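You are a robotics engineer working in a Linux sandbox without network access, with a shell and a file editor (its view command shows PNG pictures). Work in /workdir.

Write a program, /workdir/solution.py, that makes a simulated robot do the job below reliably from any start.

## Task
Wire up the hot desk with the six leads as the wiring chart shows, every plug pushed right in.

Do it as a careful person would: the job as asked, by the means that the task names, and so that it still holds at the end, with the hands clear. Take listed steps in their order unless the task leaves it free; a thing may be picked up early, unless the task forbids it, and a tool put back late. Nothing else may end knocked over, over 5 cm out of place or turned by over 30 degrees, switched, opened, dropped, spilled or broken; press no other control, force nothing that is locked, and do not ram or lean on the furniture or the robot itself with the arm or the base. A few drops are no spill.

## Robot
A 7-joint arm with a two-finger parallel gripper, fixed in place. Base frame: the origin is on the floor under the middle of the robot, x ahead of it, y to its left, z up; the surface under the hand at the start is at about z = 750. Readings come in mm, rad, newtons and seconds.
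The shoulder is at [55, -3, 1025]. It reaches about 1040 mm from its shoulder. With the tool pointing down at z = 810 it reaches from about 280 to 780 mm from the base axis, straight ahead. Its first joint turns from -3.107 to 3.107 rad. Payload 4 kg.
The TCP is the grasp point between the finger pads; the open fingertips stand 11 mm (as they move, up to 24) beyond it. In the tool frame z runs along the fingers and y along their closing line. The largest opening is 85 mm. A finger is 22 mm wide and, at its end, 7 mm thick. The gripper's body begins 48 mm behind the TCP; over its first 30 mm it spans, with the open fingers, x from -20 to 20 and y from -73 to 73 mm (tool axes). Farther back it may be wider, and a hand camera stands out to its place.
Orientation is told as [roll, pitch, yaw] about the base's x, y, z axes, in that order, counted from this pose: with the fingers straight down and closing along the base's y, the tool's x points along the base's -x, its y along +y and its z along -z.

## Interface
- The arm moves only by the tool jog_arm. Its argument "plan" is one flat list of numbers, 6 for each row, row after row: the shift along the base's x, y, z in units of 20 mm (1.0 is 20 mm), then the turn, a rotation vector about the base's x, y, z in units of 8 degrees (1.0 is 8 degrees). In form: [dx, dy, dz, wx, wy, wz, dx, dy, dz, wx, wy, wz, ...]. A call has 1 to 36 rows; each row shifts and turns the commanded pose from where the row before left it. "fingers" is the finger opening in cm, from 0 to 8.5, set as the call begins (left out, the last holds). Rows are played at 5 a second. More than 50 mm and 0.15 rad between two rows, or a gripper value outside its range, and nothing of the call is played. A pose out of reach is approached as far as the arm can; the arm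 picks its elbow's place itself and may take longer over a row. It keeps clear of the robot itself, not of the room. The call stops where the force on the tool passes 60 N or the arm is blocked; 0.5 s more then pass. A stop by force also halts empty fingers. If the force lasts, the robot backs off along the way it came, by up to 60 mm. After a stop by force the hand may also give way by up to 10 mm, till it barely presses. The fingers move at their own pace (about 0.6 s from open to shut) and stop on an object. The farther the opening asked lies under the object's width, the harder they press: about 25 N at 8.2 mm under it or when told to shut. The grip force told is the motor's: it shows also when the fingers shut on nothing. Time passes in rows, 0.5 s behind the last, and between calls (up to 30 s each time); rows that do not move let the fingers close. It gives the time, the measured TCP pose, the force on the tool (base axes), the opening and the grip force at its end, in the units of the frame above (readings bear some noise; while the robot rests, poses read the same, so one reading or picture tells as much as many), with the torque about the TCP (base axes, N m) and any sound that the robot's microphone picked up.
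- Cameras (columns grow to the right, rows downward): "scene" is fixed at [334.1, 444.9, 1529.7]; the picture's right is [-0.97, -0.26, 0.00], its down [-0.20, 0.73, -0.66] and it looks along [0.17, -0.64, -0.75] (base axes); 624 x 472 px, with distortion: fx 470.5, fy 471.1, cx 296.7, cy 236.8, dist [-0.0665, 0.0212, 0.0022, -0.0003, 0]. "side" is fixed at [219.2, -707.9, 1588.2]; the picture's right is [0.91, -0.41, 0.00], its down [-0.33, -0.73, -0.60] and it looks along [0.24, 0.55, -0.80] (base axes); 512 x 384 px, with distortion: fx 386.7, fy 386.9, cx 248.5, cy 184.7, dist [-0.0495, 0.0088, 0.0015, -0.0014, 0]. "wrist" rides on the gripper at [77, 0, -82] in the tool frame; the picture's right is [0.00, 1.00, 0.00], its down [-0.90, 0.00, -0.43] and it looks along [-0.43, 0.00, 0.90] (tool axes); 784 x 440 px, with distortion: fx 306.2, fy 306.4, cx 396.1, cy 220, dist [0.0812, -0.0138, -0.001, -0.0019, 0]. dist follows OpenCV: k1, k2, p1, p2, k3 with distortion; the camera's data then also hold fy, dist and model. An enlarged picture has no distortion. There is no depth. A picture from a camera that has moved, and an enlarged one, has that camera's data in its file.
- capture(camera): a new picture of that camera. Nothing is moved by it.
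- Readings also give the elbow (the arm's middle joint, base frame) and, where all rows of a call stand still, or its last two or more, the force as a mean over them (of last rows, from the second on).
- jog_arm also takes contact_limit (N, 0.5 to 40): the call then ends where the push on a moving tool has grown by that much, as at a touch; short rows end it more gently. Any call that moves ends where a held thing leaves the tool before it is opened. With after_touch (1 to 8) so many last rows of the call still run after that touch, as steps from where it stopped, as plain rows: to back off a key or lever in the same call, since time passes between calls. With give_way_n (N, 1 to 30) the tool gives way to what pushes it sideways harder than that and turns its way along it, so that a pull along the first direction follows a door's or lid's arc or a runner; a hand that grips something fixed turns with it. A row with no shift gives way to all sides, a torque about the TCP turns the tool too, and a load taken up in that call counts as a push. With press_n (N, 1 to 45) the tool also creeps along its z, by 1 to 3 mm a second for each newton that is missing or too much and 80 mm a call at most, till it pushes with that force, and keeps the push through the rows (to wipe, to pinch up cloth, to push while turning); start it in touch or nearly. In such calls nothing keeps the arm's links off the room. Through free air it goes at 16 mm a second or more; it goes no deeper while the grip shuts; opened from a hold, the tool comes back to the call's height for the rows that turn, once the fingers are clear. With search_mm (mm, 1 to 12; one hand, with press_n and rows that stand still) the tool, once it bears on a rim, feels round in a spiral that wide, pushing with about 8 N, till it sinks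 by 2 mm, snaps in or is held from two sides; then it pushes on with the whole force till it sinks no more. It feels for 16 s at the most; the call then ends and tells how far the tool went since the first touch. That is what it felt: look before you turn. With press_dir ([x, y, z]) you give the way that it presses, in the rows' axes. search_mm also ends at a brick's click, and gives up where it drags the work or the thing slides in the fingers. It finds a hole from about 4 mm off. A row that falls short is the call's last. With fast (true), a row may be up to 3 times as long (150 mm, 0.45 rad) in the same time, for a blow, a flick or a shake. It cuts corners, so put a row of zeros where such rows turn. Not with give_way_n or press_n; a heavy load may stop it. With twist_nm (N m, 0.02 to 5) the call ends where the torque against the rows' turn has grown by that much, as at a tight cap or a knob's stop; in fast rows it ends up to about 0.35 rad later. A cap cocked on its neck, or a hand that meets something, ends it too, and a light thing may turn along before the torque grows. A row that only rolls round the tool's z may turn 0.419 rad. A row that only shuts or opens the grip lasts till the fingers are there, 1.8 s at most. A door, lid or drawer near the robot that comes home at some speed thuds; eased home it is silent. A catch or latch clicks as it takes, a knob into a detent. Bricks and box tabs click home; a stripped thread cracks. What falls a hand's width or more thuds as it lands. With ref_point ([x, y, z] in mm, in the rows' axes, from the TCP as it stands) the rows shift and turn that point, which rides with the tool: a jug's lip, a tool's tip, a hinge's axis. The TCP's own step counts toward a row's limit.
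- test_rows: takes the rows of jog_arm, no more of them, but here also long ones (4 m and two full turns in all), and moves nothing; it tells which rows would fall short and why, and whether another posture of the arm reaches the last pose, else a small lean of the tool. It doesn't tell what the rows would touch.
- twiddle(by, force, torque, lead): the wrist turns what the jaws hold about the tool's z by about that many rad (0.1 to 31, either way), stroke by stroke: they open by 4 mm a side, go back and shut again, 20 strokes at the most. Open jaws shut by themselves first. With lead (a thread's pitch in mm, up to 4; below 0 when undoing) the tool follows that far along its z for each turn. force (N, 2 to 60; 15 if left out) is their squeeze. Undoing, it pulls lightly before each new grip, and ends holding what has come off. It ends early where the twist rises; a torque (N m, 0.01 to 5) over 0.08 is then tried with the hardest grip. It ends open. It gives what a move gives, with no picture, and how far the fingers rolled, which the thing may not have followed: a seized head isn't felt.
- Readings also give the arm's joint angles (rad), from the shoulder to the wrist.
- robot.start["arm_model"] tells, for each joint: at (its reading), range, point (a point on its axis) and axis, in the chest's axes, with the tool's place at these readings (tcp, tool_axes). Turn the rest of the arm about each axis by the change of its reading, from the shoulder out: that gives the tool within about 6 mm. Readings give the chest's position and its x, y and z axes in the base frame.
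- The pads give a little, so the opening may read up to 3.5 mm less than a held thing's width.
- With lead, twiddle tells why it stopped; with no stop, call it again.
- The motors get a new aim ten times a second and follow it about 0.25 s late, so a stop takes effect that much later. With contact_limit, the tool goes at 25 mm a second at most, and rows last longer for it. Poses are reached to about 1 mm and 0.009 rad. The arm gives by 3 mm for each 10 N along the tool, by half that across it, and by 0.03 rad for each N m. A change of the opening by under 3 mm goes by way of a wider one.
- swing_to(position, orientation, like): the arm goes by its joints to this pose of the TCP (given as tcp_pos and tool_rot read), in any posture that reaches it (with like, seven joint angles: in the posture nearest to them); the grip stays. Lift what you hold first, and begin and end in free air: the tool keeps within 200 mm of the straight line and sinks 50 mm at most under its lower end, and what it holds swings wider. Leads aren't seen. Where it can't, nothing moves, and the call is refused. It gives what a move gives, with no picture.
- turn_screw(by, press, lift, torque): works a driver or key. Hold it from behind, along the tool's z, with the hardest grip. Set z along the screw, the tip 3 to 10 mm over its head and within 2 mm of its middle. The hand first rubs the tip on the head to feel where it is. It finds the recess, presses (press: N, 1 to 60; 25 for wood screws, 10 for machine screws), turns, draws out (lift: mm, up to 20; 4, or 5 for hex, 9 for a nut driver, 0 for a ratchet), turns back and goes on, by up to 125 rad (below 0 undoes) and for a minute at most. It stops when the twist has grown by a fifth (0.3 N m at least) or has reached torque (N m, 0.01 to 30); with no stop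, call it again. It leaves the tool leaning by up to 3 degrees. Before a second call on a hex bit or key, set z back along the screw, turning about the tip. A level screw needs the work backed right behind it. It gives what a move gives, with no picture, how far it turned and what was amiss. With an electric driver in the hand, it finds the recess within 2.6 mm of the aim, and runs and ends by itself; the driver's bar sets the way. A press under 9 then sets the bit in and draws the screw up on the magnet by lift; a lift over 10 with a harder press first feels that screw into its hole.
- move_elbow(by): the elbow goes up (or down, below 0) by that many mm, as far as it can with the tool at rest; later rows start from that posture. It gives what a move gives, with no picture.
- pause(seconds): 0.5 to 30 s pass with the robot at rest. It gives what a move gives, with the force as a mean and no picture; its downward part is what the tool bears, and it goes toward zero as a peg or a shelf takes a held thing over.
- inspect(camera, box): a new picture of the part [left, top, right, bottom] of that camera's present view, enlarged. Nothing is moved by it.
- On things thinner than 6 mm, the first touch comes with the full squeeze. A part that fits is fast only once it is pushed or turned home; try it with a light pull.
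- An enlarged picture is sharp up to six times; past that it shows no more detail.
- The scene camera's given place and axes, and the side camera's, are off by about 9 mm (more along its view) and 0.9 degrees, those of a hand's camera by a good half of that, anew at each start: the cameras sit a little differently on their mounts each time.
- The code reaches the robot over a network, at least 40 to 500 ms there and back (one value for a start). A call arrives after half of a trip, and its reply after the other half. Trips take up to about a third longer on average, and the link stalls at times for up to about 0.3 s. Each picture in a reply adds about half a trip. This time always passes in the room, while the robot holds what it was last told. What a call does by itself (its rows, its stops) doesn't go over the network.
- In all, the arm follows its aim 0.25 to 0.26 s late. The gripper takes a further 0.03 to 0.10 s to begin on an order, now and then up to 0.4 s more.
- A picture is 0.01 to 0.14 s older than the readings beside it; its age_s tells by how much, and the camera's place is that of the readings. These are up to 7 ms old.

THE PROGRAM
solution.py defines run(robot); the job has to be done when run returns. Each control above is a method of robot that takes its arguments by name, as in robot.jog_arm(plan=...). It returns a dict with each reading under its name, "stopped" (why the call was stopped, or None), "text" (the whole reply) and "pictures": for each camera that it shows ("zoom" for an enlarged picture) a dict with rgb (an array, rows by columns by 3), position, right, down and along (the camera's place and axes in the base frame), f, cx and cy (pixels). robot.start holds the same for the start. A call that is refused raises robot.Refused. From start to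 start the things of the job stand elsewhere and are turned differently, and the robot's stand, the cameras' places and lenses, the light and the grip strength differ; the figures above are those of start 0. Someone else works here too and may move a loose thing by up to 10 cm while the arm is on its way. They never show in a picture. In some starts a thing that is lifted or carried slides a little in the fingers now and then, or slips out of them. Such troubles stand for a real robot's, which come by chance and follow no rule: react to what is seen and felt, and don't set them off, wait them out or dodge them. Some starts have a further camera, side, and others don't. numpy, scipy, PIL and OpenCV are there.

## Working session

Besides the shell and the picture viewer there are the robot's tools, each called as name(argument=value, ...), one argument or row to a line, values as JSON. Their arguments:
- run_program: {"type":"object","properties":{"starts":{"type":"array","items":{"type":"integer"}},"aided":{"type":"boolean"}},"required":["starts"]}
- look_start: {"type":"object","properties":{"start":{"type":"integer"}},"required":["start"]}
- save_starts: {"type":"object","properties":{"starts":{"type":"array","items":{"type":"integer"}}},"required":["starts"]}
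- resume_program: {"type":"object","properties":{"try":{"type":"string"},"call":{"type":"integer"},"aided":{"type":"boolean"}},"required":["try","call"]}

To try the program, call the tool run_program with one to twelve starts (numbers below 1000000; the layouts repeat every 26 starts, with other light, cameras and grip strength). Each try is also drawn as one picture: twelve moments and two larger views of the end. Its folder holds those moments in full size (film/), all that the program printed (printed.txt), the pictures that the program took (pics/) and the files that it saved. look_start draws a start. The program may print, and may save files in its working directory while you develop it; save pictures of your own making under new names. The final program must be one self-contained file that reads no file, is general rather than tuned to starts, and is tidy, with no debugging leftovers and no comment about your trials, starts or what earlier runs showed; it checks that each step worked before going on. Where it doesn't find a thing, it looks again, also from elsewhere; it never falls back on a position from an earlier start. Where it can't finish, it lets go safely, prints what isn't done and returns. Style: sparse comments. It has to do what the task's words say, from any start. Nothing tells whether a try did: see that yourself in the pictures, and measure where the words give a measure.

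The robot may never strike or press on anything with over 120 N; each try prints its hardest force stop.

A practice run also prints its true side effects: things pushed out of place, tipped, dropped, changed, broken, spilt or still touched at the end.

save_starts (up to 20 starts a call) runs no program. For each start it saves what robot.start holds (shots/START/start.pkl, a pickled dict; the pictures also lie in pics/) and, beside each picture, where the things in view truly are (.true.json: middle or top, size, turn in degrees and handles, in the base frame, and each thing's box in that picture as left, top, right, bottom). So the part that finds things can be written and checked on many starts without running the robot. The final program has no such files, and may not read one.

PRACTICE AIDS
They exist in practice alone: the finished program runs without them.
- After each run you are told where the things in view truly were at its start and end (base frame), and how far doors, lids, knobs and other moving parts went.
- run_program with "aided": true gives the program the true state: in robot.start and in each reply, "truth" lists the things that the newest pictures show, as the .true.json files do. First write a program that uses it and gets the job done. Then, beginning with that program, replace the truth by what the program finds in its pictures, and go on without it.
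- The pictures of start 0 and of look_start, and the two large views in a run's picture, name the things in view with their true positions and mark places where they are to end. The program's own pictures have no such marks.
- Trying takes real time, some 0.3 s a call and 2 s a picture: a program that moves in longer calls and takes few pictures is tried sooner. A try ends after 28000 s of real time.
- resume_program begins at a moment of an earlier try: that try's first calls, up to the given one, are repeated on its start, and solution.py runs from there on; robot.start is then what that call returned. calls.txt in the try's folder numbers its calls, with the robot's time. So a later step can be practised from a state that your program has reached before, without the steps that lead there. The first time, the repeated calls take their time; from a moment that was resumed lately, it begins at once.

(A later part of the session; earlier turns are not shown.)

```bash
cd /workdir && ls && wc -l src/*.py && cat src/a_head.py src/m_arm.py
```

```text
base.py
build.sh
core.py
data.py
dev.py
dv.py
ed.py
ev.pkl
fit0.py
kin.py
lg.sh
mont.py
old
pics
q0.npy
r2.py
rod.py
rough.pkl
runs
short.py
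shots
solution.py
src
st.py
start0
t1.py
t10.py
t11.py
t12.py
t13.py
t14.py
t15.py
t16.py
t17.py
t2.py
t3.py
t4.py
t5.py
t6.py
t7.py
t8.py
t9.py
t_rail.py
v
  135 src/a_head.py
  127 src/b_rail.py
  234 src/c_leads.py
   77 src/d_hand.py
  108 src/m_arm.py
  283 src/n_plan.py
  267 src/p_job.py
   21 src/z_common.py
   29 src/z_dev.py
   40 src/z_exp.py
   29 src/z_res.py
 1350 total
"""Wires up the hot desk: six leads, twelve plugs.

Work is done in the rail's frame: x goes into the devices' front, y runs to the left along it
from the dock's USB socket, z is the height over the desk. Lengths are in mm, angles in degrees.
"""
import itertools
from collections import namedtuple
from functools import cached_property, lru_cache

import cv2
import numpy as np
from scipy.ndimage import gaussian_filter1d, map_coordinates, maximum_filter1d
from scipy.optimize import least_squares
from scipy.spatial import cKDTree
from scipy.spatial.transform import Rotation

DESK_Z = 750.0
SOCKET_Z = 42.4

# body width and height, tip length, width and height, cord radius, round or not
Kind = namedtuple("Kind", "width height tip tip_w tip_h cord round")
POWER = Kind(12, 12, 10, 5.5, 5.5, 2.0, True)
NETWORK = Kind(14, 12, 13, 11.7, 8, 2.5, False)
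USB = Kind(16, 10, 9, 12, 4.5, 2.0, False)
AUDIO = Kind(10, 10, 14, 3.5, 3.5, 1.75, True)
VIDEO = Kind(20, 11, 9, 14, 4.5, 2.5, False)
BODY, SLEEVE = 28.0, 10.0

# place along the rail, kind, on a white device or not
SOCKETS = {
    "PHONE NET": (395, NETWORK, False), "PHONE PC": (335, NETWORK, False),
    "OUTLET DATA": (226, NETWORK, True), "OUTLET POWER": (174, POWER, True),
    "DOCK POWER": (100, POWER, False), "DOCK LAN": (50, NETWORK, False),
    "DOCK USB": (0, USB, False), "DOCK AUDIO": (-50, AUDIO, False),
    "DOCK VIDEO": (-100, VIDEO, False), "READER USB": (-173, USB, True),
    "SPEAKER AUDIO": (-253, AUDIO, False), "MONITOR VIDEO": (-350, VIDEO, False),
}
# the wiring chart, each lead's left socket first
CHART = {
    "black": ("OUTLET POWER", "DOCK POWER"), "blue": ("PHONE NET", "OUTLET DATA"),
    "yellow": ("PHONE PC", "DOCK LAN"), "white": ("DOCK USB", "READER USB"),
    "green": ("DOCK AUDIO", "SPEAKER AUDIO"), "red": ("DOCK VIDEO", "MONITOR VIDEO"),
}
KIND = {colour: SOCKETS[ends[0]][1] for colour, ends in CHART.items()}

UP = np.array([0.0, 0.0, 1.0])
FINGERS_DOWN = np.diag([-1.0, 1.0, -1.0])


def turn(yaw=0.0, pitch=0.0, roll=0.0):
    """A positive pitch raises the x axis."""
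    return Rotation.from_euler("xyz", [roll, -pitch, yaw], degrees=True).as_matrix()


def hand(yaw, lean):
    """The tool's axes with the camera behind the fingers and the wrist leaning back."""
    return turn(yaw, lean) @ FINGERS_DOWN


def heading(yaw):
    return np.array([np.cos(np.radians(yaw)), np.sin(np.radians(yaw)), 0.0])


def wrap(angle):
    return (angle + 180.0) % 360.0 - 180.0


def rotvec(matrix):
    return Rotation.from_matrix(matrix).as_rotvec()


def rotation(vector):
    return Rotation.from_rotvec(vector).as_matrix()


def grid(xs, ys, zs):
    return np.stack(np.meshgrid(xs, ys, zs, indexing="ij"), -1).reshape(-1, 3).astype(float)


class Frame:
    """An upright frame, given in the robot's base frame."""

    def __init__(self, x=0.0, y=0.0, z=DESK_Z, yaw=0.0):
        self.origin, self.yaw, self.axes = np.array([x, y, z], float), yaw, turn(yaw)

    def from_base(self, point):
        return (np.asarray(point, float) - self.origin) @ self.axes

    def to_base(self, point):
        return np.asarray(point, float) @ self.axes.T + self.origin


class View:
    """A picture with its camera placed in a frame; mount corrects the camera's given place and axes."""

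    def __init__(self, picture, frame, mount=np.zeros(6)):
        self.picture, self.rgb = picture, picture["rgb"]
        given = rotation(rotvec(np.array([picture[k] for k in ("right", "down", "along")], float).T))
        self.axes = frame.axes.T @ given @ rotation(mount[3:])
        self.eye = frame.from_base(np.array(picture["position"], float) + given @ mount[:3])
        self.focal = np.array([picture["f"], picture.get("fy", picture["f"])], float)
        self.middle = np.array([picture["cx"], picture["cy"]], float)
        self.dist = np.array(picture.get("dist", np.zeros(5)), float)

    def project(self, points):
        """Pixels of points; those behind or far beside the camera land outside the picture."""
        c = (np.asarray(points, float) - self.eye) @ self.axes
        depth = np.maximum(c[..., 2], 1e-3)
        x, y = c[..., 0] / depth, c[..., 1] / depth
        r2 = np.minimum(x * x + y * y, 3.0)
        k1, k2, p1, p2 = self.dist[:4]
        gain = 1 + k1 * r2 + k2 * r2 * r2
        x, y = np.clip(x, -3, 3), np.clip(y, -3, 3)
        bent = np.stack([x * gain + 2 * p1 * x * y + p2 * (r2 + 2 * x * x),
                         y * gain + p1 * (r2 + 2 * y * y) + 2 * p2 * x * y], -1)
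        return np.where((c[..., 2] > 1)[..., None], bent * self.focal + self.middle, -1e4)

    def sees(self, points, margin=0):
        pixels = self.project(points)
        return np.all((pixels >= margin) & (pixels <= np.array(self.rgb.shape[1::-1]) - 1 - margin), -1)

    def sample(self, image, points):
        """Values of an image of this view at a 2D array of points."""
        pixels = self.project(points).astype(np.float32)
        return cv2.remap(image, pixels[..., 0], pixels[..., 1], cv2.INTER_LINEAR)

    @cached_property
    def grey(self):
        return self.rgb.astype(np.float32).mean(2)


def plane(corner, across, down, shape):
    rows, columns = np.mgrid[:shape[0], :shape[1]]
    return np.asarray(corner, float) + columns[..., None] * np.asarray(across) + rows[..., None] * np.asarray(down)


# ---------------------------------------------------------------- the arm

class Arm:
    """Moves the tool and takes pictures, all in the frame that it was last given."""

    def __init__(self, robot):
        self.robot, self.reading = robot, robot.start
        self.frame, self.mount = Frame(), np.zeros(6)
        self.aim = self.base_pose()
        self.sounds = ""
        model = robot.start["arm_model"]
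        joints = np.array(model["point"], float)
        self.shoulder = joints[1] + robot.start["chest position"]
        self.hand_length = np.linalg.norm(joints[5] - model["tcp"])

    def base_pose(self):
        axes = Rotation.from_euler("xyz", self.reading["tool_rot"]).as_matrix() @ FINGERS_DOWN
        return np.array(self.reading["tcp_pos"], float), axes

    def pose(self):
        place, axes = self.base_pose()
        return self.frame.from_base(place), self.frame.axes.T @ axes

    def aimed(self):
        return self.frame.from_base(self.aim[0]), self.frame.axes.T @ self.aim[1]

    def force(self):
        return np.array(self.reading.get("mean force", self.reading["contact_force"]), float) @ self.frame.axes

    def stretch(self, place, axes):
        """How far the wrist is from the shoulder at this pose."""
        return np.linalg.norm(self.frame.to_base(place - axes[:, 2] * self.hand_length) - self.shoulder)

    def reaches(self, place, axes):
        return 265 < self.stretch(place, axes) < 722

    def can_follow(self, poses):
        """Whether the arm reaches all along the straight lines between poses."""
        wrists = np.array([self.frame.to_base(place - axes[:, 2] * self.hand_length) for place, axes in poses])
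        between = np.linspace(wrists[:-1], wrists[1:], 9) - self.shoulder
        return all(self.reaches(*pose) for pose in poses) and np.linalg.norm(between, axis=-1).min() > 250

    def follow(self, poses, step=48.0, wait=0, rest=0, fingers=None, **options):
        """Goes through poses in straight lines, with still rows before and after; False if it was stopped."""
        rows = [np.zeros(6)] * wait
        for place, axes in poses:
            target = self.frame.to_base(place), self.frame.axes @ axes
            shift, spin = target[0] - self.aim[0], rotvec(target[1] @ self.aim[1].T)
            count = int(np.ceil(max(np.linalg.norm(shift) / step, np.linalg.norm(spin) / min(0.14, step / 150), 1)))
            rows += [np.r_[shift / 20, np.degrees(spin) / 8] / count] * count
            self.aim = target
        rows += [np.zeros(6)] * rest
        if fingers is not None:
            options["fingers"] = float(np.clip(fingers / 10, 0, 8.5))
        for first in range(0, len(rows), 36):
            self.reading = self.robot.jog_arm(plan=np.ravel(rows[first:first + 36]).tolist(), **options)
            self.sounds += str(self.reading.get("heard", ""))
            if self.reading["stopped"] or "out of reach" in self.reading["text"]:
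                log("short:", self.reading["stopped"] or self.reading["text"][-150:], self.pose()[0], np.round(self.reading["joint angles"], 2).tolist())
                self.aim = self.base_pose()
                return False
        return True

    def move(self, place, axes=None, **options):
        return self.follow([(np.asarray(place, float), self.aimed()[1] if axes is None else axes)], **options)

    def travel(self, place, axes, **options):
        """A move through free air that is taken up again if it falls short on the way."""
        return any(self.move(place, axes, **options) for _ in range(2))

    def settle(self, place, axes):
        """Corrects the aim until the tool really is at a pose."""
        for _ in range(4):
            at, turned = self.pose()
            miss, spin = place - at, rotvec(axes @ turned.T)
            if np.abs(miss[1:]).max() < 0.5 and np.linalg.norm(spin) < 0.012:
                break
            aim = self.aimed()
            self.move(aim[0] + 0.8 * miss, rotation(0.8 * spin) @ aim[1], rest=2)

    def shift(self, by, **options):
        return self.move(self.aimed()[0] + by, **options)

    def grip(self, opening):
        self.shift(np.zeros(3), rest=2, fingers=opening)

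    def correct(self, place, axes, **options):
        """Like move, but reckoned from where the tool is rather than where it was sent."""
        self.aim = self.base_pose()
        return self.move(place, axes, **options)

    def swing(self, place, axes, like):
        target = self.frame.to_base(place), self.frame.axes @ axes
        angles = Rotation.from_matrix(target[1] @ FINGERS_DOWN).as_euler("xyz")
        self.reading = self.robot.swing_to(position=target[0].tolist(), orientation=angles.tolist(), like=like)
        self.aim = self.base_pose()

    def slide_frame(self, left):
        """Takes the rail and the camera to lie so much farther to the left than was thought."""
        self.frame = Frame(*self.frame.to_base([0, left, 0]), self.frame.yaw)
        self.mount = self.mount + [left, 0, 0, 0, 0, 0]

    def picture(self, camera="wrist"):
        return self.robot.capture(camera=camera)["pictures"][camera]

    def look(self):
        return View(self.picture(), self.frame, self.mount)
```

```bash
cd /workdir && cat src/p_job.py
```

```text
# ---------------------------------------------------------------- the job

SOCKET_VIEWS = ((-110, -260, 90, -25, 25), (-110, -150, 85, 25, 25), (-90, 0, 95, 0, 0),
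                (-110, 130, 85, -30, 20), (-100, 230, 90, 30, 5), (-110, 380, 85, -10, 22))
# x, z and the ys of the tool for a survey; the later ones serve for another look
SURVEYS = ((-160, 240, (350, 150, -50, -250)), (-215, 270, (430, 240, 50, -140, -330)),
           (-130, 200, (400, 240, 80, -80, -240, -360)))
# where else to try, sideways and up, when a plug's tip meets the socket's rim
NUDGES = ((0, 0), (0, 2.5), (0, -2.5), (-2, 1), (2, 1), (0, 5))
# how much the fingers may brush other cords, from the best way to the last resort
SLACKS = (0, 3, 8, 20)


class Job:
    def __init__(self, robot):
        self.robot, self.arm = robot, Arm(robot)
        self.wired, self.held_at, self.snaps = set(), {}, 0
        self.setbacks = {colour: 0 for colour in CHART}
        self.pulled = {colour: [] for colour in CHART}

    def take_posture(self):
        """Swings to the posture of the arm that serves the whole rail."""
        arm = self.arm
        shoulder = arm.frame.from_base(arm.shoulder)
        for distance in (470, 510, 440):
            place = np.array([-170, shoulder[1] - np.sqrt(max(distance ** 2 - (shoulder[0] + 170) ** 2, 1e4)), 230])
            x, y, _ = arm.frame.to_base(place) - arm.shoulder
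            bearing = np.arctan2(y, x)
            like = [bearing + 0.3, 0.45, 0.45, 1.6, 2.7, -1.15, 0.4 - bearing + np.radians(arm.frame.yaw)]
            try:
                arm.swing(place, hand(0, 0), [float(angle) for angle in like])
            except self.robot.Refused:
                arm.move(place, hand(0, 0))
                continue
            joints = arm.reading["joint angles"]
            log("posture", np.round(joints, 2).tolist())
            if joints[1] > 0 and joints[3] > 0 and joints[4] > 1 and joints[5] < 0:
                return

    def locate_rail(self):
        """Finds the rail roughly with a fixed camera, then exactly by its sockets."""
        arm, fixed = self.arm, [name for name in ("scene", "side") if name in self.robot.start["pictures"]]
        pictures = [self.robot.start["pictures"]["scene"]]
        for attempt in range(3):
            arm.frame, match = find_rail([View(picture, Frame()) for picture in pictures], np.arange(-75, 76, 3.0))
            self.take_posture()
            pictures = []
            for x, y, z, yaw, lean in SOCKET_VIEWS:
                place = np.array([x - 12 * attempt, y + 20 * attempt, z], float)
                while place[1] < 0 and not arm.reaches(place, hand(yaw, lean)):
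                    place[1] += 10
                arm.travel(place, hand(yaw, lean), rest=3)
                pictures.append(arm.picture())
            frame, mount, agreeing = calibrate(pictures, arm.frame)
            log("cal", round(match, 2), frame.origin, round(frame.yaw, 2), mount[:3], np.degrees(mount[3:]), agreeing, "shoulder", frame.from_base(arm.shoulder))
            if agreeing >= 12:
                arm.frame, arm.mount = frame, mount
                keep("cal", frame=(*arm.frame.origin, arm.frame.yaw), mount=arm.mount, start={k: v for k, v in self.robot.start.items() if k != "pictures"})
                return True
            arm.travel([-190, 420 - 200 * attempt, 300], hand(0, 0))
            pictures = [arm.picture(name) for name in fixed]
        return False

    def view_from(self, x, y, z):
        """A view down on the desk; the wrist leans toward the shoulder where the arm is too short."""
        arm = self.arm
        shoulder = arm.frame.from_base(arm.shoulder)
        place, side = np.array([max(x, shoulder[0] + 295), y, z], float), np.sign(y - shoulder[1])
        for inward, roll in itertools.product(range(0, 300, 20), range(0, 31, 5)):
            pose = place - [0, side * inward, 0], turn(roll=side * roll) @ FINGERS_DOWN
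            if arm.stretch(*pose) < 700:
                break
        arm.travel(*pose, rest=1, fingers=85)
        return arm.look()

    def survey(self, kind=0):
        x, z, ys = SURVEYS[kind]
        views = [self.view_from(x, y, z) for y in (ys if self.arm.pose()[0][1] > 50 else ys[::-1])]
        keep("survey", pictures=[v.picture for v in views], wired=set(self.wired), call=COUNT[0], frame=(*self.arm.frame.origin, self.arm.frame.yaw), mount=self.arm.mount)
        desk = Desk(Survey(views), self.arm, self.wired, set(self.held_at))
        if desk.wired != self.wired: log("CAME OUT", self.wired - desk.wired, "LODGED", desk.wired - self.wired)
        log("survey", sum(k["what"] == "survey" for k in KEPT) - 1, *[f"{c}:" + str([(int(p.centre[0]), int(p.centre[1]), int(p.yaw), round(p.score, 2)) for p in P]).replace(" ", "") for c, P in desk.plugs.items() if desk.empty(c)])
        self.wired = desk.wired
        return desk

    def take(self, grip):
        """Brings the fingers down and closes them; False if they didn't get down or hold nothing."""
        arm, along, on_cord = self.arm, grip.axes[:, 2], grip.width < 6
        over = grip.place - along * 13 / -along[2]
        aside, opening = (0, grip.opening) if grip.aside is None else (grip.aside, 2)
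        if not arm.travel(grip.place + aside - along * HOVER, grip.axes, fingers=opening):
            return False
        if not arm.follow([(over + aside, grip.axes), (over, grip.axes)], step=5, wait=1, rest=1, contact_limit=4):
            log("STOPPED ABOVE", arm.pose()[0] - over)
            if np.linalg.norm(arm.pose()[0] - over) > 4:
                return False
        arm.correct(grip.place - UP * 0.8 * on_cord, grip.axes, step=3, wait=3 * (opening < grip.opening), rest=1,
                    fingers=grip.opening, contact_limit=4)
        miss = arm.pose()[0] - grip.place
        if miss[2] > (5 if on_cord else 3):
            log("LANDED HIGH", miss)
            return False
        arm.grip(0)
        log("take err", miss, "open", arm.reading["opening"], "of", grip.width, arm.force())
        return arm.reading["opening"] > 1.2

    def holds(self, grip):
        return abs(self.arm.reading["opening"] - grip.width) < 1.2

    def let_go(self, opening):
        """Opens the fingers and draws them straight out, then up and away from the rail."""
        arm = self.arm
        place, axes = arm.aimed()
        out = place - axes[:, 2] * max(30, 85 - place[2])
        away = np.array([min(out[0], LANE), out[1], max(out[2], 130)])
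        if not arm.follow([(out, axes), (away, axes)], step=20, wait=3, fingers=opening):
            arm.move(away, axes, step=20)

    def drag(self, pull):
        """Drags a plug into the open, by its body or its cord."""
        arm = self.arm
        if self.take(pull.grip):
            lifted = arm.aimed()[0] + UP * DRAG_Z, arm.aimed()[1]
            arm.follow([lifted, (pull.place + UP * DRAG_Z, pull.axes)], step=4, rest=1, contact_limit=2.5)
            log("dragged", arm.pose()[0] - pull.place, arm.reading["opening"], arm.force())
        self.let_go(pull.grip.opening)

    def push(self, way, limit):
        """Pushes toward the rail; whether something snapped home."""
        self.arm.sounds = ""
        self.arm.shift([way, 0, 0], step=1.5, rest=1, contact_limit=limit)
        return "snap" in self.arm.sounds

    def push_in(self, hold, grip, name):
        """Pushes a held plug home from just before its socket; whether it snapped in."""
        arm, tip = self.arm, SOCKETS[name][1].tip
        for left, up in NUDGES:
            before = hold.tool_pose(seat(name) + [-tip - 5, left, up])
            if left or up:
                arm.correct(*before, step=8, rest=1)
            arm.settle(*before)
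            if not self.holds(grip):
                return False
            snapped = self.push(tip + 13, 15)
            for limit in (18, 28):
                log("push", name, (left, up), "at", hold.plug_centre(*arm.pose()) - seat(name), arm.force(), repr(arm.sounds), np.round(arm.reading["joint angles"], 1).tolist())
                if snapped or hold.plug_centre(*arm.pose())[0] < seat(name)[0] - tip + 5.5:
                    break
                # a plug that is wedged askew lines itself up in a loose grip
                arm.correct(*arm.pose(), rest=2, fingers=grip.width - 0.5)
                arm.grip(0)
                snapped = self.push(limit * 0.7, limit)
            if snapped:
                return True
            arm.correct(*hold.tool_pose(seat(name) + [-tip - 5, left, up]), step=6)
        return False

    def learn_offset(self, hold, name):
        """Uses a seated plug to correct where the rail is thought to be."""
        self.snaps += 1
        off = hold.plug_centre(*self.arm.pose())[1] - SOCKETS[name][0]
        self.arm.slide_frame(np.clip(off, -2, 2) / min(self.snaps + 0.3, 3))

    def press_again(self, name):
        """Takes a plug as it was held when it went in and presses it home; whether it is there and moves no more."""
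        arm, (place, axes), width = self.arm, self.held_at[name], SOCKETS[name][1].width
        grip = Grip(arm.frame.from_base(place) - [3, 0, 0], arm.frame.axes.T @ axes, width, width + 13)
        arm.travel(grip.place - grip.axes[:, 2] * 30, grip.axes, fingers=grip.opening)
        home = False
        for _ in range(4):
            if not arm.move(grip.place, step=5, wait=2, rest=1, fingers=grip.opening, contact_limit=6):
                break
            arm.correct(grip.place, grip.axes, rest=3, fingers=0)
            if arm.reading["opening"] < 2:
                self.wired.remove(name)
                del self.held_at[name]
            if not self.holds(grip):
                break
            start = arm.pose()[0]
            snapped = self.push(10, 14)
            log("press", name, arm.pose()[0] - start, arm.force(), arm.reading["opening"], arm.sounds)
            home = bool(arm.reading["stopped"]) and (snapped or arm.pose()[0][0] - start[0] < 2.5)
            if home:
                break
        if not home or snapped: log("LOOSE", name, home, arm.pose()[0] - grip.place, arm.reading["opening"])
        self.let_go(width + 9)
        return home

    def lay_down(self, desk, plug, hold, name):
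        arm = self.arm
        for spot in desk.resting_place(plug, name):
            path = [hold.tool_pose(np.r_[spot[:2], z]) for z in (CARRY_Z, spot[2] + 12, spot[2] + 1)]
            if arm.can_follow(path):
                arm.shift([-8, 0, CARRY_Z - hold.plug_centre(*arm.aimed())[2]])
                arm.follow(path[:2], step=16)
                arm.move(*path[2], step=4, contact_limit=5)
                return

    def plug_in(self, desk, plug, grip, name):
        """Takes a plug to its socket. One that doesn't go in is laid down for a fresh grip."""
        arm, done = self.arm, False
        if self.take(grip) and self.holds(grip):
            hold = Hold(plug, *arm.pose())
            place, axes = hold.tool_pose(seat(name))
            self.held_at[name] = arm.frame.to_base(place), arm.frame.axes @ axes
            carried = arm.follow(carry_path(plug, hold, name, grip.aside), step=20, rest=1)
            done = carried and self.push_in(hold, grip, name)
            if done:
                self.wired.add(name)
                self.held_at[name] = arm.base_pose()
                self.learn_offset(hold, name)
            elif arm.reading["opening"] > 2:
                self.lay_down(desk, plug, hold, name)
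        self.let_go(grip.opening)
        return done

    def work_on(self, desk, colour, slack):
        """Does the next thing for a lead; False if there is no way at present."""
        pairs, pulled = desk.pairs(colour), self.pulled[colour]
        stubborn = self.setbacks[colour] >= 2 * (len(pulled) + 1)
        for plug, name in pairs * (not stubborn or slack > 3):
            grip = desk.grasp(plug, name, slack + 2 * max(len(pulled) - 1, 0))
            if grip:
                log("PLUG", colour, plug.centre[:2], round(plug.yaw), name, "lean", round(np.degrees(np.arccos(-grip.axes[2, 2]))), "opening", grip.opening, "slack", slack, "" if grip.aside is None else f"aside {grip.aside}")
                if self.plug_in(desk, plug, grip, name):
                    self.setbacks[colour], self.pulled[colour] = 0, []
                else:
                    log("SETBACK")
                    self.setbacks[colour] += 1
                return True
        for plug, name in pairs:
            pull = desk.pull(plug, name, slack, pulled)
            if pull:
                log("PULL", colour, plug.centre[:2], round(plug.yaw), desk.blocks(plug), DBG["pull"], "slack", slack)
                pulled.append(pull)
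                self.drag(pull)
                return True
        return False

    def advance(self, desk, order):
        """Does the next thing, for an early lead of the order if that takes little brushing; False if it can't."""
        order = sorted(order, key=lambda colour: (self.setbacks[colour] + len(self.pulled[colour])) // 4)
        ways = sorted((tier + 1.2 * (rank > 0), rank, colour, slack)
                      for tier, slack in enumerate(SLACKS) for rank, colour in enumerate(order))
        return any(self.work_on(desk, colour, slack) for _, _, colour, slack in ways)

    def wire(self):
        """Plugs in all the leads, presses each plug once more and looks them over; gives the sockets not done."""
        looks, presses, unchecked = 0, 0, set(SOCKETS)
        for _ in range(70):
            desk = self.survey(looks % len(SURVEYS))
            order = desk.order()
            log("order", order, "looks", looks)
            if not order and (not unchecked or presses == 4):
                break
            if not order:
                names = [name for name in SOCKETS if name in unchecked][::1 if self.arm.pose()[0][1] > 50 else -1]
                unchecked, presses = {name for name in names if not self.press_again(name)}, presses + 1
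            elif (desk.all_found(order[0]) or looks >= len(SURVEYS) - 1) and self.advance(desk, order):
                looks, unchecked = 0, set(SOCKETS)
            elif looks < 2 * len(SURVEYS):
                looks += 1
            else:
                break
        return set(SOCKETS) - self.wired or unchecked
```

```bash
cd /workdir && cat src/n_plan.py src/d_hand.py src/z_dev.py src/z_common.py build.sh lg.sh
```

```text
# ---------------------------------------------------------------- what to do next

# with aside, shut fingers come down that far off and ease raised cords away before they open
Grip = namedtuple("Grip", "place axes width opening aside", defaults=[None])
Pull = namedtuple("Pull", "grip place axes goal")
LANE, CARRY_Z, HOVER, DRAG_Z, RAISED_Z = -85.0, 68.0, 62.0, 6.0, 18.0
LEAD_SPAN = 335.0
NOTHING = np.zeros((0, 3))


def seat(name):
    """Where the centre of a plug is when it is right in."""
    return socket_place(name) - [BODY / 2, 0, 0]


def seated_parts(name, cord):
    """Points that fill a seated plug and a length of its cord."""
    kind = SOCKETS[name][1]
    parts = ((BODY, kind.width / 2, kind.height / 2), (BODY + SLEEVE + cord, 3.5, 3.5))
    return socket_place(name) + np.vstack([block((-x, 0), (-y, y), (-z, z), 4) for x, y, z in parts])


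def carry_path(plug, hold, name, aside=None):
    """Tool poses that lift a plug over the other leads and set it before its socket."""
    starts = [plug.centre] if aside is None else [plug.centre + UP * DRAG_Z, plug.centre + UP * DRAG_Z + aside]
    out = [hold.tool_pose(centre, plug.yaw) for centre in (*starts, np.r_[starts[-1][:2], CARRY_Z])]
    before = seat(name) - [KIND[plug.colour].tip + 5, 0, 0]
    over = hold.tool_pose(np.r_[before[:2], CARRY_Z])
    lane = [(np.r_[LANE, place[1:]], axes) for place, axes in (out[-1], over)]
    return [*out, *lane, over, hold.tool_pose(before)]


def loop_of(colour):
    """About where a lead will hang once both its plugs are in: middle, half span and depth."""
    left, right = (SOCKETS[name][0] for name in CHART[colour])
    return (left + right) / 2, (left - right) / 2, 245 - 0.21 * (left - right)


def hindrance(colour, plug):
    """How much the finished loop of one lead would hinder the fetching of another's plug."""
    middle, half, depth = loop_of(colour)
    out = np.linspace(0, 1, 40) ** 0.6
    side = half * (1 - out ** 2.2) ** 0.7
    x, y = plug.centre[0], abs(plug.centre[1] - middle)
    distance = np.hypot(x + out * depth, y - side).min()
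    travel = abs(plug.centre[1] - loop_of(plug.colour)[0])
    inside = y < np.interp(-x, out * depth, side, right=-1)
    return np.clip((45 - distance) / 27, 0, 1) + inside * (0.15 + travel / 600)


class DistanceMap:
    """How far spots on the desk are from the nearest of some points, seen from above."""

    def __init__(self, points):
        free = np.ones((int(-DESK_FRONT), int(DESK_LEFT - DESK_RIGHT)), np.uint8)
        cells = np.clip(np.round(points[:, :2] - TopView.CORNER).astype(int), 0, np.array(free.shape) - 1)
        free[tuple(cells.T)] = 0
        crowd = cv2.boxFilter(1 - free, -1, (7, 7), normalize=False)
        self.distances = cv2.distanceTransform(free | (crowd < 3), cv2.DIST_L2, 5)

    def __call__(self, spots):
        cells = np.moveaxis(spots[..., :2] - TopView.CORNER, -1, 0)
        return map_coordinates(self.distances, cells, order=1, mode="nearest")

    def plug_room(self, kind, centres, yaws):
        """The room that the fingers would have round plugs."""
        ways = np.stack([np.cos(np.radians(yaws)), np.sin(np.radians(yaws))], -1)
        needs = ((-14, 10), (-6, 13), (4, 13), (12, 7), (BODY / 2 + kind.tip - 4, 2))
        return np.min([self(centres + ways * along) - kind.width / 2 - need for along, need in needs], 0)


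class Desk:
    """What a survey found, and the ways to take hold of it."""

    def __init__(self, survey, arm, wired, tried):
        self.arm, self.wired, self.plugs = arm, set(wired), {}
        for colour, names in CHART.items():
            empty = [name for name in names if name not in wired]
            doubtful = [name for name in names if name in wired and survey.filled(name, colour) < 0.4]
            plugs = survey.plugs(colour, len(empty + doubtful)) if empty + doubtful else []
            come_out = doubtful[:sum(plug.score > 0.5 for plug in plugs[len(empty):])]
            missing = max(len(empty) - sum(plug.score > SURE for plug in plugs), 0)
            lodged = [name for name in empty if name in tried and survey.filled(name, colour) > 0.7][:missing]
            self.wired = self.wired.difference(come_out).union(lodged)
            self.plugs[colour] = plugs[:len(self.empty(colour))]
        self.cords = survey.cords(sum(self.plugs.values(), []))
        # the rail's foot lies in deep shadow
        self.cords["black"] = self.cords["black"][self.cords["black"][:, 0] < -16 - self.cords["black"][:, 2] * 0.7]
        self.seated = np.vstack([NOTHING] + [seated_parts(name, 0) for name in self.wired])

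    def empty(self, colour):
        return [name for name in CHART[colour] if name not in self.wired]

    def all_found(self, colour):
        return len(self.plugs[colour]) == len(self.empty(colour))

    def others(self, plug):
        """For each colour, the points that are neither this plug nor the cord behind it."""
        found, kind = {}, KIND[plug.colour]
        for colour, points in self.cords.items():
            off = cKDTree(plug.course[:, :2]).query(points[:, :2])[0]
            if colour == plug.colour:
                blur = 0 if plug.score > SURE else 14
                points = points[(off > 6 + 0.6 * points[:, 2]) & ~covers(plug, points, 20 + blur, blur * 1.3)]
            elif colour == "black":
                shadow = (off < 6) | covers(plug, points, BODY / 2 + SLEEVE, kind.width / 2 + 2.5)
                points = points[~shadow | (points[:, 2] > 7)]
            stubs = [seated_parts(name, 24) for name in CHART[colour] if name in self.wired]
            parts = [part for other in self.plugs[colour] if other is not plug for part in plug_parts(other)]
            found[colour] = np.vstack([points, *stubs, *parts])
        return found

    def fits(self, place, axes, opening):
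        """Whether the hand can come down to this pose."""
        return (all(self.arm.reaches(at, axes) and clears_fixtures(at, axes, opening)
                    for at in (place, place - axes[:, 2] * HOVER / 2, place - axes[:, 2] * HOVER))
                and clears_points(self.seated, place, axes, opening))

    def poses(self, plug, name, backs=(0,)):
        """Poses of the hand from which a plug can be picked up, carried and put into its socket, best first."""
        width = KIND[plug.colour].width
        for back, lean in itertools.product(backs, (15, 20, 10, 25, 30, 5, 35, 40, 44, 47)):
            pose = grasp_pose(plug, lean, back)
            hold = Hold(plug, *pose)
            if (abs(plug.yaw) < 120 and self.fits(*pose, width + 9) and self.arm.can_follow(carry_path(plug, hold, name))
                    and self.arm.reaches(*hold.tool_pose(seat(name)))
                    and clears_fixtures(*hold.tool_pose(seat(name)), width)):
                yield pose

    @staticmethod
    def nose_room(plug, points):
        kind = KIND[plug.colour]
        local = (points - plug.centre) @ turn(plug.yaw) - [BODY / 2 + kind.tip / 2 - 3, 0, 0]
        return room(local, [kind.tip / 2 + 3, kind.tip_w / 2])

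    def way_in(self, plug, raised, place, axes):
        """The least shift of a plug that takes it and the shut fingers out from under raised cords, or None."""
        kind = KIND[plug.colour]
        near = raised[np.linalg.norm(raised[:, :2] - plug.centre[:2], axis=1) < 110]
        for aside in sorted(grid(np.arange(-32, 17, 4), np.arange(-28, 29, 4), [0]), key=np.linalg.norm):
            local = (near - plug.centre - aside) @ turn(plug.yaw) - [kind.tip / 2, 0, 0]
            nose = plug.centre + aside + heading(plug.yaw) * (BODY / 2 + kind.tip)
            if (room(local, [BODY / 2 + kind.tip / 2, kind.width / 2]) > 1 and (aside[0] <= 0 or nose[0] < -12)
                    and finger_room(near, place + aside, axes, 2) > 2 and self.fits(place + aside, axes, kind.width)):
                return aside
        return None

    def grasp(self, plug, name, slack):
        """A grip with which the plug can go straight to its socket, or None. slack is how much may be brushed."""
        points, width, grips = np.vstack(list(self.others(plug).values())), KIND[plug.colour].width, []
        low, raised = points[points[:, 2] < RAISED_Z], points[points[:, 2] >= RAISED_Z]
        if plug.score < SURE - slack / 50 or self.nose_room(plug, low) < -slack:
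            return None
        for rank, pose in enumerate(self.poses(plug, name, (0, 4, 8) if slack > 3 else (0,))):
            for opening, price in ((width + 9, 0), (width + 6, 0.8)):
                spare = min(finger_room(low, *pose, opening), 2)
                overhead = min(finger_room(raised, *pose, opening), self.nose_room(plug, raised) + 1, 2)
                if spare <= -slack:
                    continue
                aside = None if overhead > 1 else self.way_in(plug, raised, *pose)
                if aside is not None:
                    price += 1.5 + np.linalg.norm(aside) / 15
                elif overhead > -slack:
                    price += 2 - overhead
                else:
                    continue
                grips.append((spare - price - rank / 10, Grip(*pose, width, opening, aside)))
            if grips and grips[0][0] >= 2:
                break
        return max(grips, key=lambda option: option[0], default=(0, None))[1]

    def blocks(self, plug):
        """The colours that are in the way of the fingers at a plug."""
        pose, opening = grasp_pose(plug, 15), KIND[plug.colour].width + 6
        return {colour for colour, points in self.others(plug).items()
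                if min(finger_room(points, *pose, opening), self.nose_room(plug, points)) < 0}

    def order(self):
        """The unfinished leads: begun ones first, the rest so that they hinder each other least."""
        begun = [colour for colour in CHART if len(self.empty(colour)) == 1]
        rest = [colour for colour in CHART if len(self.empty(colour)) == 2]
        blocks = {colour: [self.blocks(plug) for plug in self.plugs[colour]] for colour in rest}
        cost = {(first, later): sum(hindrance(first, plug) for plug in self.plugs[later])
                + 0.8 * sum(later in colours for colours in blocks[first])
                + 2 * (self.all_found(later) and not self.all_found(first))
                for first, later in itertools.permutations(rest, 2)}
        best = min(itertools.permutations(rest), key=lambda order: sum(map(cost.get, itertools.combinations(order, 2))))
        return begun + list(best)

    def pairs(self, colour):
        """Plugs that may go next, each with its socket, so that the lead's ends don't cross."""
        plugs, names = self.plugs[colour], self.empty(colour)
        if len(plugs) < 2:
            return list(zip(plugs, sorted(names, key=lambda name: abs(SOCKETS[name][0] - plugs[0].centre[1]))))
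        leftward = np.cross(UP, heading(plugs[0].yaw) + heading(plugs[1].yaw) + heading(0) / 2)
        plugs = sorted(plugs, key=lambda plug: -plug.centre @ leftward)
        outward = [side * (SOCKETS[name][0] - plug.centre[1]) for plug, name, side in zip(plugs, names, (1, -1))]
        return [(plugs[k], names[k]) for k in np.argsort(outward)[::-1] if outward[k] >= min(max(outward), -10)]

    def handles(self, plug, points, slack):
        """Grips with room on a plug and its cord, nearest first: distance from the plug, spot, heading, grip."""
        kind, last = KIND[plug.colour], -99
        spots = [(back, plug.centre - heading(plug.yaw) * back, plug.yaw, kind.width)
                 for back in (0, 7, 14) if plug.score > SURE]
        spots += [(22 + 5 * k, np.r_[plug.course[k, :2], 0], plug.course[k - 2:k + 3, 2].mean(), 2 * kind.cord)
                  for k in range(3, len(plug.course) - 2) if plug.course[k - 1:k + 2, 3].min() > 0.4]
        for back, spot, yaw in ((back, spot, wrap(yaw)) for back, spot, yaw, _ in spots):
            width = kind.width if back < 20 else 2 * kind.cord
            facings = [facing for facing in sorted((yaw, wrap(yaw + 180)), key=abs) if abs(facing) < 120]
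            for lean, facing in itertools.product((0, 15, -15, 30, -30, 45), facings * (back >= last + 20)):
                grip = Grip(*pinch_pose(spot + heading(facing) * PAD, facing, lean), width, width + 8)
                if finger_room(points, *grip[:2], grip.opening) > 0.5 - slack and self.fits(*grip[:2], grip.opening):
                    last = back
                    yield back, spot[:2], facing, grip
                    break

    def pull(self, plug, name, slack, tried):
        """A way to drag a plug to where it can be grasped, or None. It avoids the ways that were tried."""
        kind, others = KIND[plug.colour], self.others(plug)
        points = np.vstack(list(others.values()))
        tied = np.vstack([NOTHING] + [others[c] for c in CHART if c != plug.colour and len(self.empty(c)) < 2])
        anything, low = DistanceMap(points), DistanceMap(points[points[:, 2] < RAISED_Z])
        loose, taut = DistanceMap(points[points[:, 2] > DRAG_Z]), DistanceMap(tied[tied[:, 2] > DRAG_Z + 1])
        ties = [socket_place(other)[:2] for other in CHART[plug.colour] if other in self.wired]
        # once a lead's other end is in, the plug springs back from a turn and from part of a shift
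        most = np.array([0] if ties and abs(plug.yaw) < 100 else [0, 30, 60, 100])
        stops = (-1, -3) if ties else (-1,)
        moves = grid(np.arange(-150, 151, 10), np.arange(-150, 151, 10), np.unique(np.clip(-plug.yaw, -most, most)))
        shifts, spins, steps = moves[:, :2], moves[:, 2], np.linspace(0.1, 1, 10)
        lengths, options = np.linalg.norm(shifts, axis=1), []
        for back, spot, facing, grip in itertools.islice(self.handles(plug, points, slack), 5):
            outcomes = follow_cord(plug, spot, np.interp(back, [20, 110], [0, 1]), shifts, spins, steps)
            spare = np.min([bonus + distances.plug_room(kind, centres[k], yaws[k]) for centres, yaws in outcomes
                            for k in stops for distances, bonus in ((low, 0), (anything, 8))], 0)
            centres, yaws = np.mean([o[0] for o in outcomes], 0), np.mean([o[1][-1] for o in outcomes], 0)
            hands, goals = spot + steps[:, None, None] * shifts, centres[-1]
            strained = np.maximum.accumulate(taut(hands) < min(13, taut(spot[None])[0] - 1)).mean(0) * lengths
            brushed = (0.2 * np.clip((14 - loose(hands)) / 10, 0, 1)
                       + 0.25 * np.clip(1 - (low(centres) - 2) / (kind.width / 2), 0, 1)).mean(0) * lengths
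            merit = (np.minimum(spare, 14 + 6 * len(tried)) - brushed - strained - 0.03 * lengths - 0.06 * back
                     - 0.06 * np.abs(yaws) - 0.02 * np.abs(spins) - 0.01 * np.abs(goals[:, 1] - SOCKETS[name][0])
                     - 0.3 * np.clip(goals[:, 0] + 65, 0, None) - 0.3 * np.clip(-215 - goals[:, 0], 0, None))
            for tie in ties:
                merit -= np.clip(np.linalg.norm(goals - tie, axis=1) - LEAD_SPAN, 0, None)
            for earlier in tried:
                merit -= (10 * np.clip(1 - np.linalg.norm(goals - earlier.goal, axis=1) / 40, 0, 1)
                          + 5 * (np.linalg.norm(grip.place - earlier.grip.place) < 10))
            allowed = ((lengths > 15) & (np.abs(facing + spins) < 120) & (spot[0] + shifts[:, 0] > DESK_FRONT + 25)
                       & (strained <= slack) & (merit > -4 - 3 * slack))
            best = [k for k in np.argsort(-merit) if allowed[k]][:150]
            options += [(merit[k], grip, spot, moves[k], goals[k], yaws[k]) for k in best]
        for merit, grip, spot, move, goal, yaw in sorted(options, key=lambda option: -option[0]):
            pivot, spin = np.r_[spot, 0], turn(move[2])
            place, axes = pivot + np.r_[move[:2], 0] + spin @ (grip.place - pivot), spin @ grip.axes
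            moved = plug._replace(centre=np.r_[goal, plug.centre[2]], yaw=yaw)
            if self.fits(place, axes, grip.opening) and (abs(yaw) >= 120 or any(self.poses(moved, name))):
                DBG["pull"] = dict(merit=round(merit, 1), move=move, back=np.linalg.norm(spot - plug.centre[:2]).round(), goal=goal, yaw=round(yaw), lean=round(np.degrees(np.arccos(-axes[2, 2] * 0.99999))))
                return Pull(grip, place, axes, goal)
        return None

    def resting_place(self, plug, name):
        """A free spot before a socket where a held plug can be laid down."""
        points = np.vstack([points for colour, points in self.others(plug).items() if colour != plug.colour])
        spots = grid(np.arange(-170, -74, 8), SOCKETS[name][0] + np.arange(-64, 65, 8), [plug.centre[2]])
        spare = DistanceMap(points).plug_room(KIND[plug.colour], spots[:, :2], np.zeros(len(spots)))
        return spots[np.argsort(0.04 * np.linalg.norm(spots - seat(name), axis=1) - np.minimum(spare, 16))]


def follow_cord(plug, spot, slackness, shifts, spins, steps):
    """Two guesses at a plug's centres and yaws as a spot on its cord is moved: stiffly, and trailing."""
    arm = complex(*(plug.centre[:2] - spot)) + 1e-6
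    hands = complex(*spot) + steps[:, None] * (shifts @ [1, 1j])
    stiff, trailing, last = np.radians(steps[:, None] * spins), [], np.full(len(shifts), complex(*plug.centre[:2]))
    for at in hands:
        trailing.append(np.angle((last - at) / arm))
        last = at + arm * np.exp(1j * trailing[-1])
    guesses = []
    for angles in (stiff, stiff + slackness * (np.array(trailing) - stiff)):
        centres = hands + arm * np.exp(1j * angles)
        guesses.append((np.stack([centres.real, centres.imag], -1), plug.yaw + np.degrees(angles)))
    return guesses

# ---------------------------------------------------------------- the hand's shape

PAD, FINGERTIP, FINGER = 11.0, 23.7, 7.0
# x, y and z ranges of the rail, its devices, the phone, the speaker, the screen and the chart
FIXTURES = np.array([
    [[-4, 200], [-411, 461], [0, 20]], [[0, 200], [-395, 443], [0, 84]],
    [[30, 200], [277, 443], [0, 110]], [[5, 200], [380, 443], [0, 140]],
    [[0, 200], [-288, -218], [0, 150]], [[90, 200], [-570, -130], [0, 700]], [[150, 400], [-570, 600], [0, 700]],
], float)


def hand_parts(opening):
    """The x, y and z ranges of the boxes that make up one half of the hand, in the tool's frame."""
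    gap = opening / 2
    return np.array([((-PAD, PAD), (gap, gap + FINGER), (5, FINGERTIP)), ((-13, 13), (gap, gap + 16), (-15, 5)),
                     ((-16, 16), (gap, gap + 32), (-35, -15)), ((-20, 20), (0, 68), (-78, -45)),
                     ((-52, 45), (0, 45), (-310, -76)), ((45, 83), (0, 45), (-100, -81))])


@lru_cache(maxsize=None)
def hand_points(opening):
    half = np.vstack([block(*part, 14) for part in hand_parts(opening)])
    return np.vstack([half, half * [1, -1, 1]])


def clears_fixtures(place, axes, opening):
    """Whether the hand keeps off the fixtures and the desk."""
    points = (place + hand_points(opening) @ axes.T)[:, None]
    inside = (points > FIXTURES[..., 0] - 1.5) & (points < FIXTURES[..., 1] + 1.5)
    return not inside.all(2).any() and points[..., 2].min() > -1


def clears_points(points, place, axes, opening):
    """Whether the hand keeps off points as it comes down along its fingers and closes them."""
    x, y, z = ((points - place) @ axes).T[..., None]
    limits = hand_parts(opening)[..., 1] + 1
    return not np.any((abs(x) < limits[:, 0]) & (abs(y) < limits[:, 1]) & (z < limits[:, 2]))


def pinch_pose(place, yaw, lean):
    """The tool's pose with the fingertips just over the desk and their front edge at a place on it."""
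    sin, cos = np.sin(np.radians(lean)), np.cos(np.radians(lean))
    tcp = np.r_[place[:2], 0.8 + PAD * abs(sin) + FINGERTIP * cos] - heading(yaw) * (PAD * cos + FINGERTIP * sin)
    return tcp, hand(yaw, lean)


def grasp_pose(plug, lean, back=0):
    return pinch_pose(plug.centre + heading(plug.yaw) * (BODY / 2 - 4.5 - back), plug.yaw, lean)


def room(points, half_sizes):
    """How far points keep from a rectangle round the origin, leaving out a few stray ones."""
    gaps = np.max(np.abs(points[:, :2]) - half_sizes, 1)
    return np.partition(np.r_[gaps, [99.0] * 4], 3)[3]


def finger_room(points, place, axes, opening):
    """How far points keep from the way that the fingers come down and close."""
    return room((points - place) @ axes, [PAD, opening / 2 + FINGER])


class Hold:
    """Where a plug's centre and axes lie in the tool's frame."""

    def __init__(self, plug, place, axes):
        # the fingers centre the plug and line it up with themselves
        across = np.cross(UP, np.cross(axes[:, 1], UP))
        self.centre = (plug.centre - place) @ axes * [1, 0, 1]
        self.axes = axes.T @ turn(np.degrees(np.arctan2(-across[0], across[1])))

    def tool_pose(self, centre, yaw=0.0):
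        axes = turn(yaw) @ self.axes.T
        return np.asarray(centre, float) - axes @ self.centre, axes

    def plug_centre(self, place, axes):
        return place + axes @ self.centre


import pickle, time
np.set_printoptions(precision=1, suppress=True, linewidth=200, legacy="1.25")
KEPT, LINES, COUNT, SPENT = [], [], [0], {}
def log(*a):
    LINES.append(f"[{COUNT[0]}] " + " ".join(str(x) for x in a))
def keep(what, **k):
    KEPT.append(dict(what=what, **k))
def run(robot):
    last = [robot.start]
    for name in ("jog_arm", "capture", "inspect", "swing_to", "pause", "move_elbow"):
        def wrapped(f=getattr(robot, name), name=name, **k):
            t = time.time(); r = f(**k); COUNT[0] += 1; last[0] = r
            SPENT[name] = round(SPENT.get(name, 0) + time.time() - t, 1)
            return r
        setattr(robot, name, wrapped)
    job, t0 = Job(robot), time.time()
    try:
        if job.locate_rail():
            job.wire()
    finally:
        log("wired", len(job.wired), "pulls", sum("PULL" in l for l in LINES), "setbacks", sum("SETBACK" in l for l in LINES), "out", sum("CAME" in l for l in LINES), "real", round(time.time() - t0), SPENT, "t", last[0].get("t"))
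        open("log.txt", "w").write("\n".join(LINES))
        for k in KEPT:
            for p in k.get("pictures", []) + ([k["picture"]] if "picture" in k else []):
                if not isinstance(p["rgb"], bytes): p["rgb"] = cv2.imencode(".png", p["rgb"])[1].tobytes()
        pickle.dump(KEPT, open("log.pkl", "wb"))
        print(LINES[-1])


import pickle
np.set_printoptions(precision=1, suppress=True, linewidth=200)
def setup(robot):
    arm = Arm(robot)
    arm.frame, score = find_rail([View(robot.start["pictures"]["scene"], Frame())], np.arange(-75, 76, 3.0))
    place, axes = np.array([-200, 20, 270.]), hand(0, 10)
    x, y, _ = arm.frame.to_base(place) - arm.shoulder
    bearing = np.arctan2(y, x)
    like = [float(v) for v in (bearing + 0.3, 0.4, 0.45, 1.7, 2.65, -1.0, 0.4 - bearing + np.radians(arm.frame.yaw))]
    arm.swing(place, axes, like)
    pics = []
    for x, y, z, yaw, lean in ((-110, 380, 85, -10, 22), (-100, 230, 90, 30, 5), (-110, 130, 85, -30, 20), (-90, 0, 95, 0, 0), (-110, -150, 85, 25, 25), (-110, -260, 90, -25, 25)):
        while not arm.reaches(np.array([x, y, z]), hand(yaw, lean)) and y < 0: y += 10
        ok = arm.move([x, y, z], hand(yaw, lean), rest=3)
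        if not ok: print("stopped", arm.reading["stopped"])
        pics.append(arm.picture())
    arm.frame, arm.mount, n = calibrate(pics, arm.frame)
    print("cal", arm.frame.origin.round(2), round(arm.frame.yaw,3), arm.mount[:3].round(1), np.degrees(arm.mount[3:]).round(2), n)
    return arm, pics
cd /workdir; cat src/[a-y]_*.py > core.py; if [ "$1" = final ]; then cp core.py solution.py; else cat core.py ${1:-src/z_dev.py} > solution.py; fi
grep -vE "order|take err.*|survey|changed by as much|\] press|posture" $1/log.txt | sed -E "s/np.float64//g; s/array//g; s/ +/ /g; s/\[-?[0-9.]+, -?[0-9.]+, -?[0-9.]+, .*\]$//; s/'(merit|move|back|goal|yaw)'://g; s/ slack 0//; s/opening/op/; s/ \(0, 0\) at//" | cut -c1-${2:-200}
```

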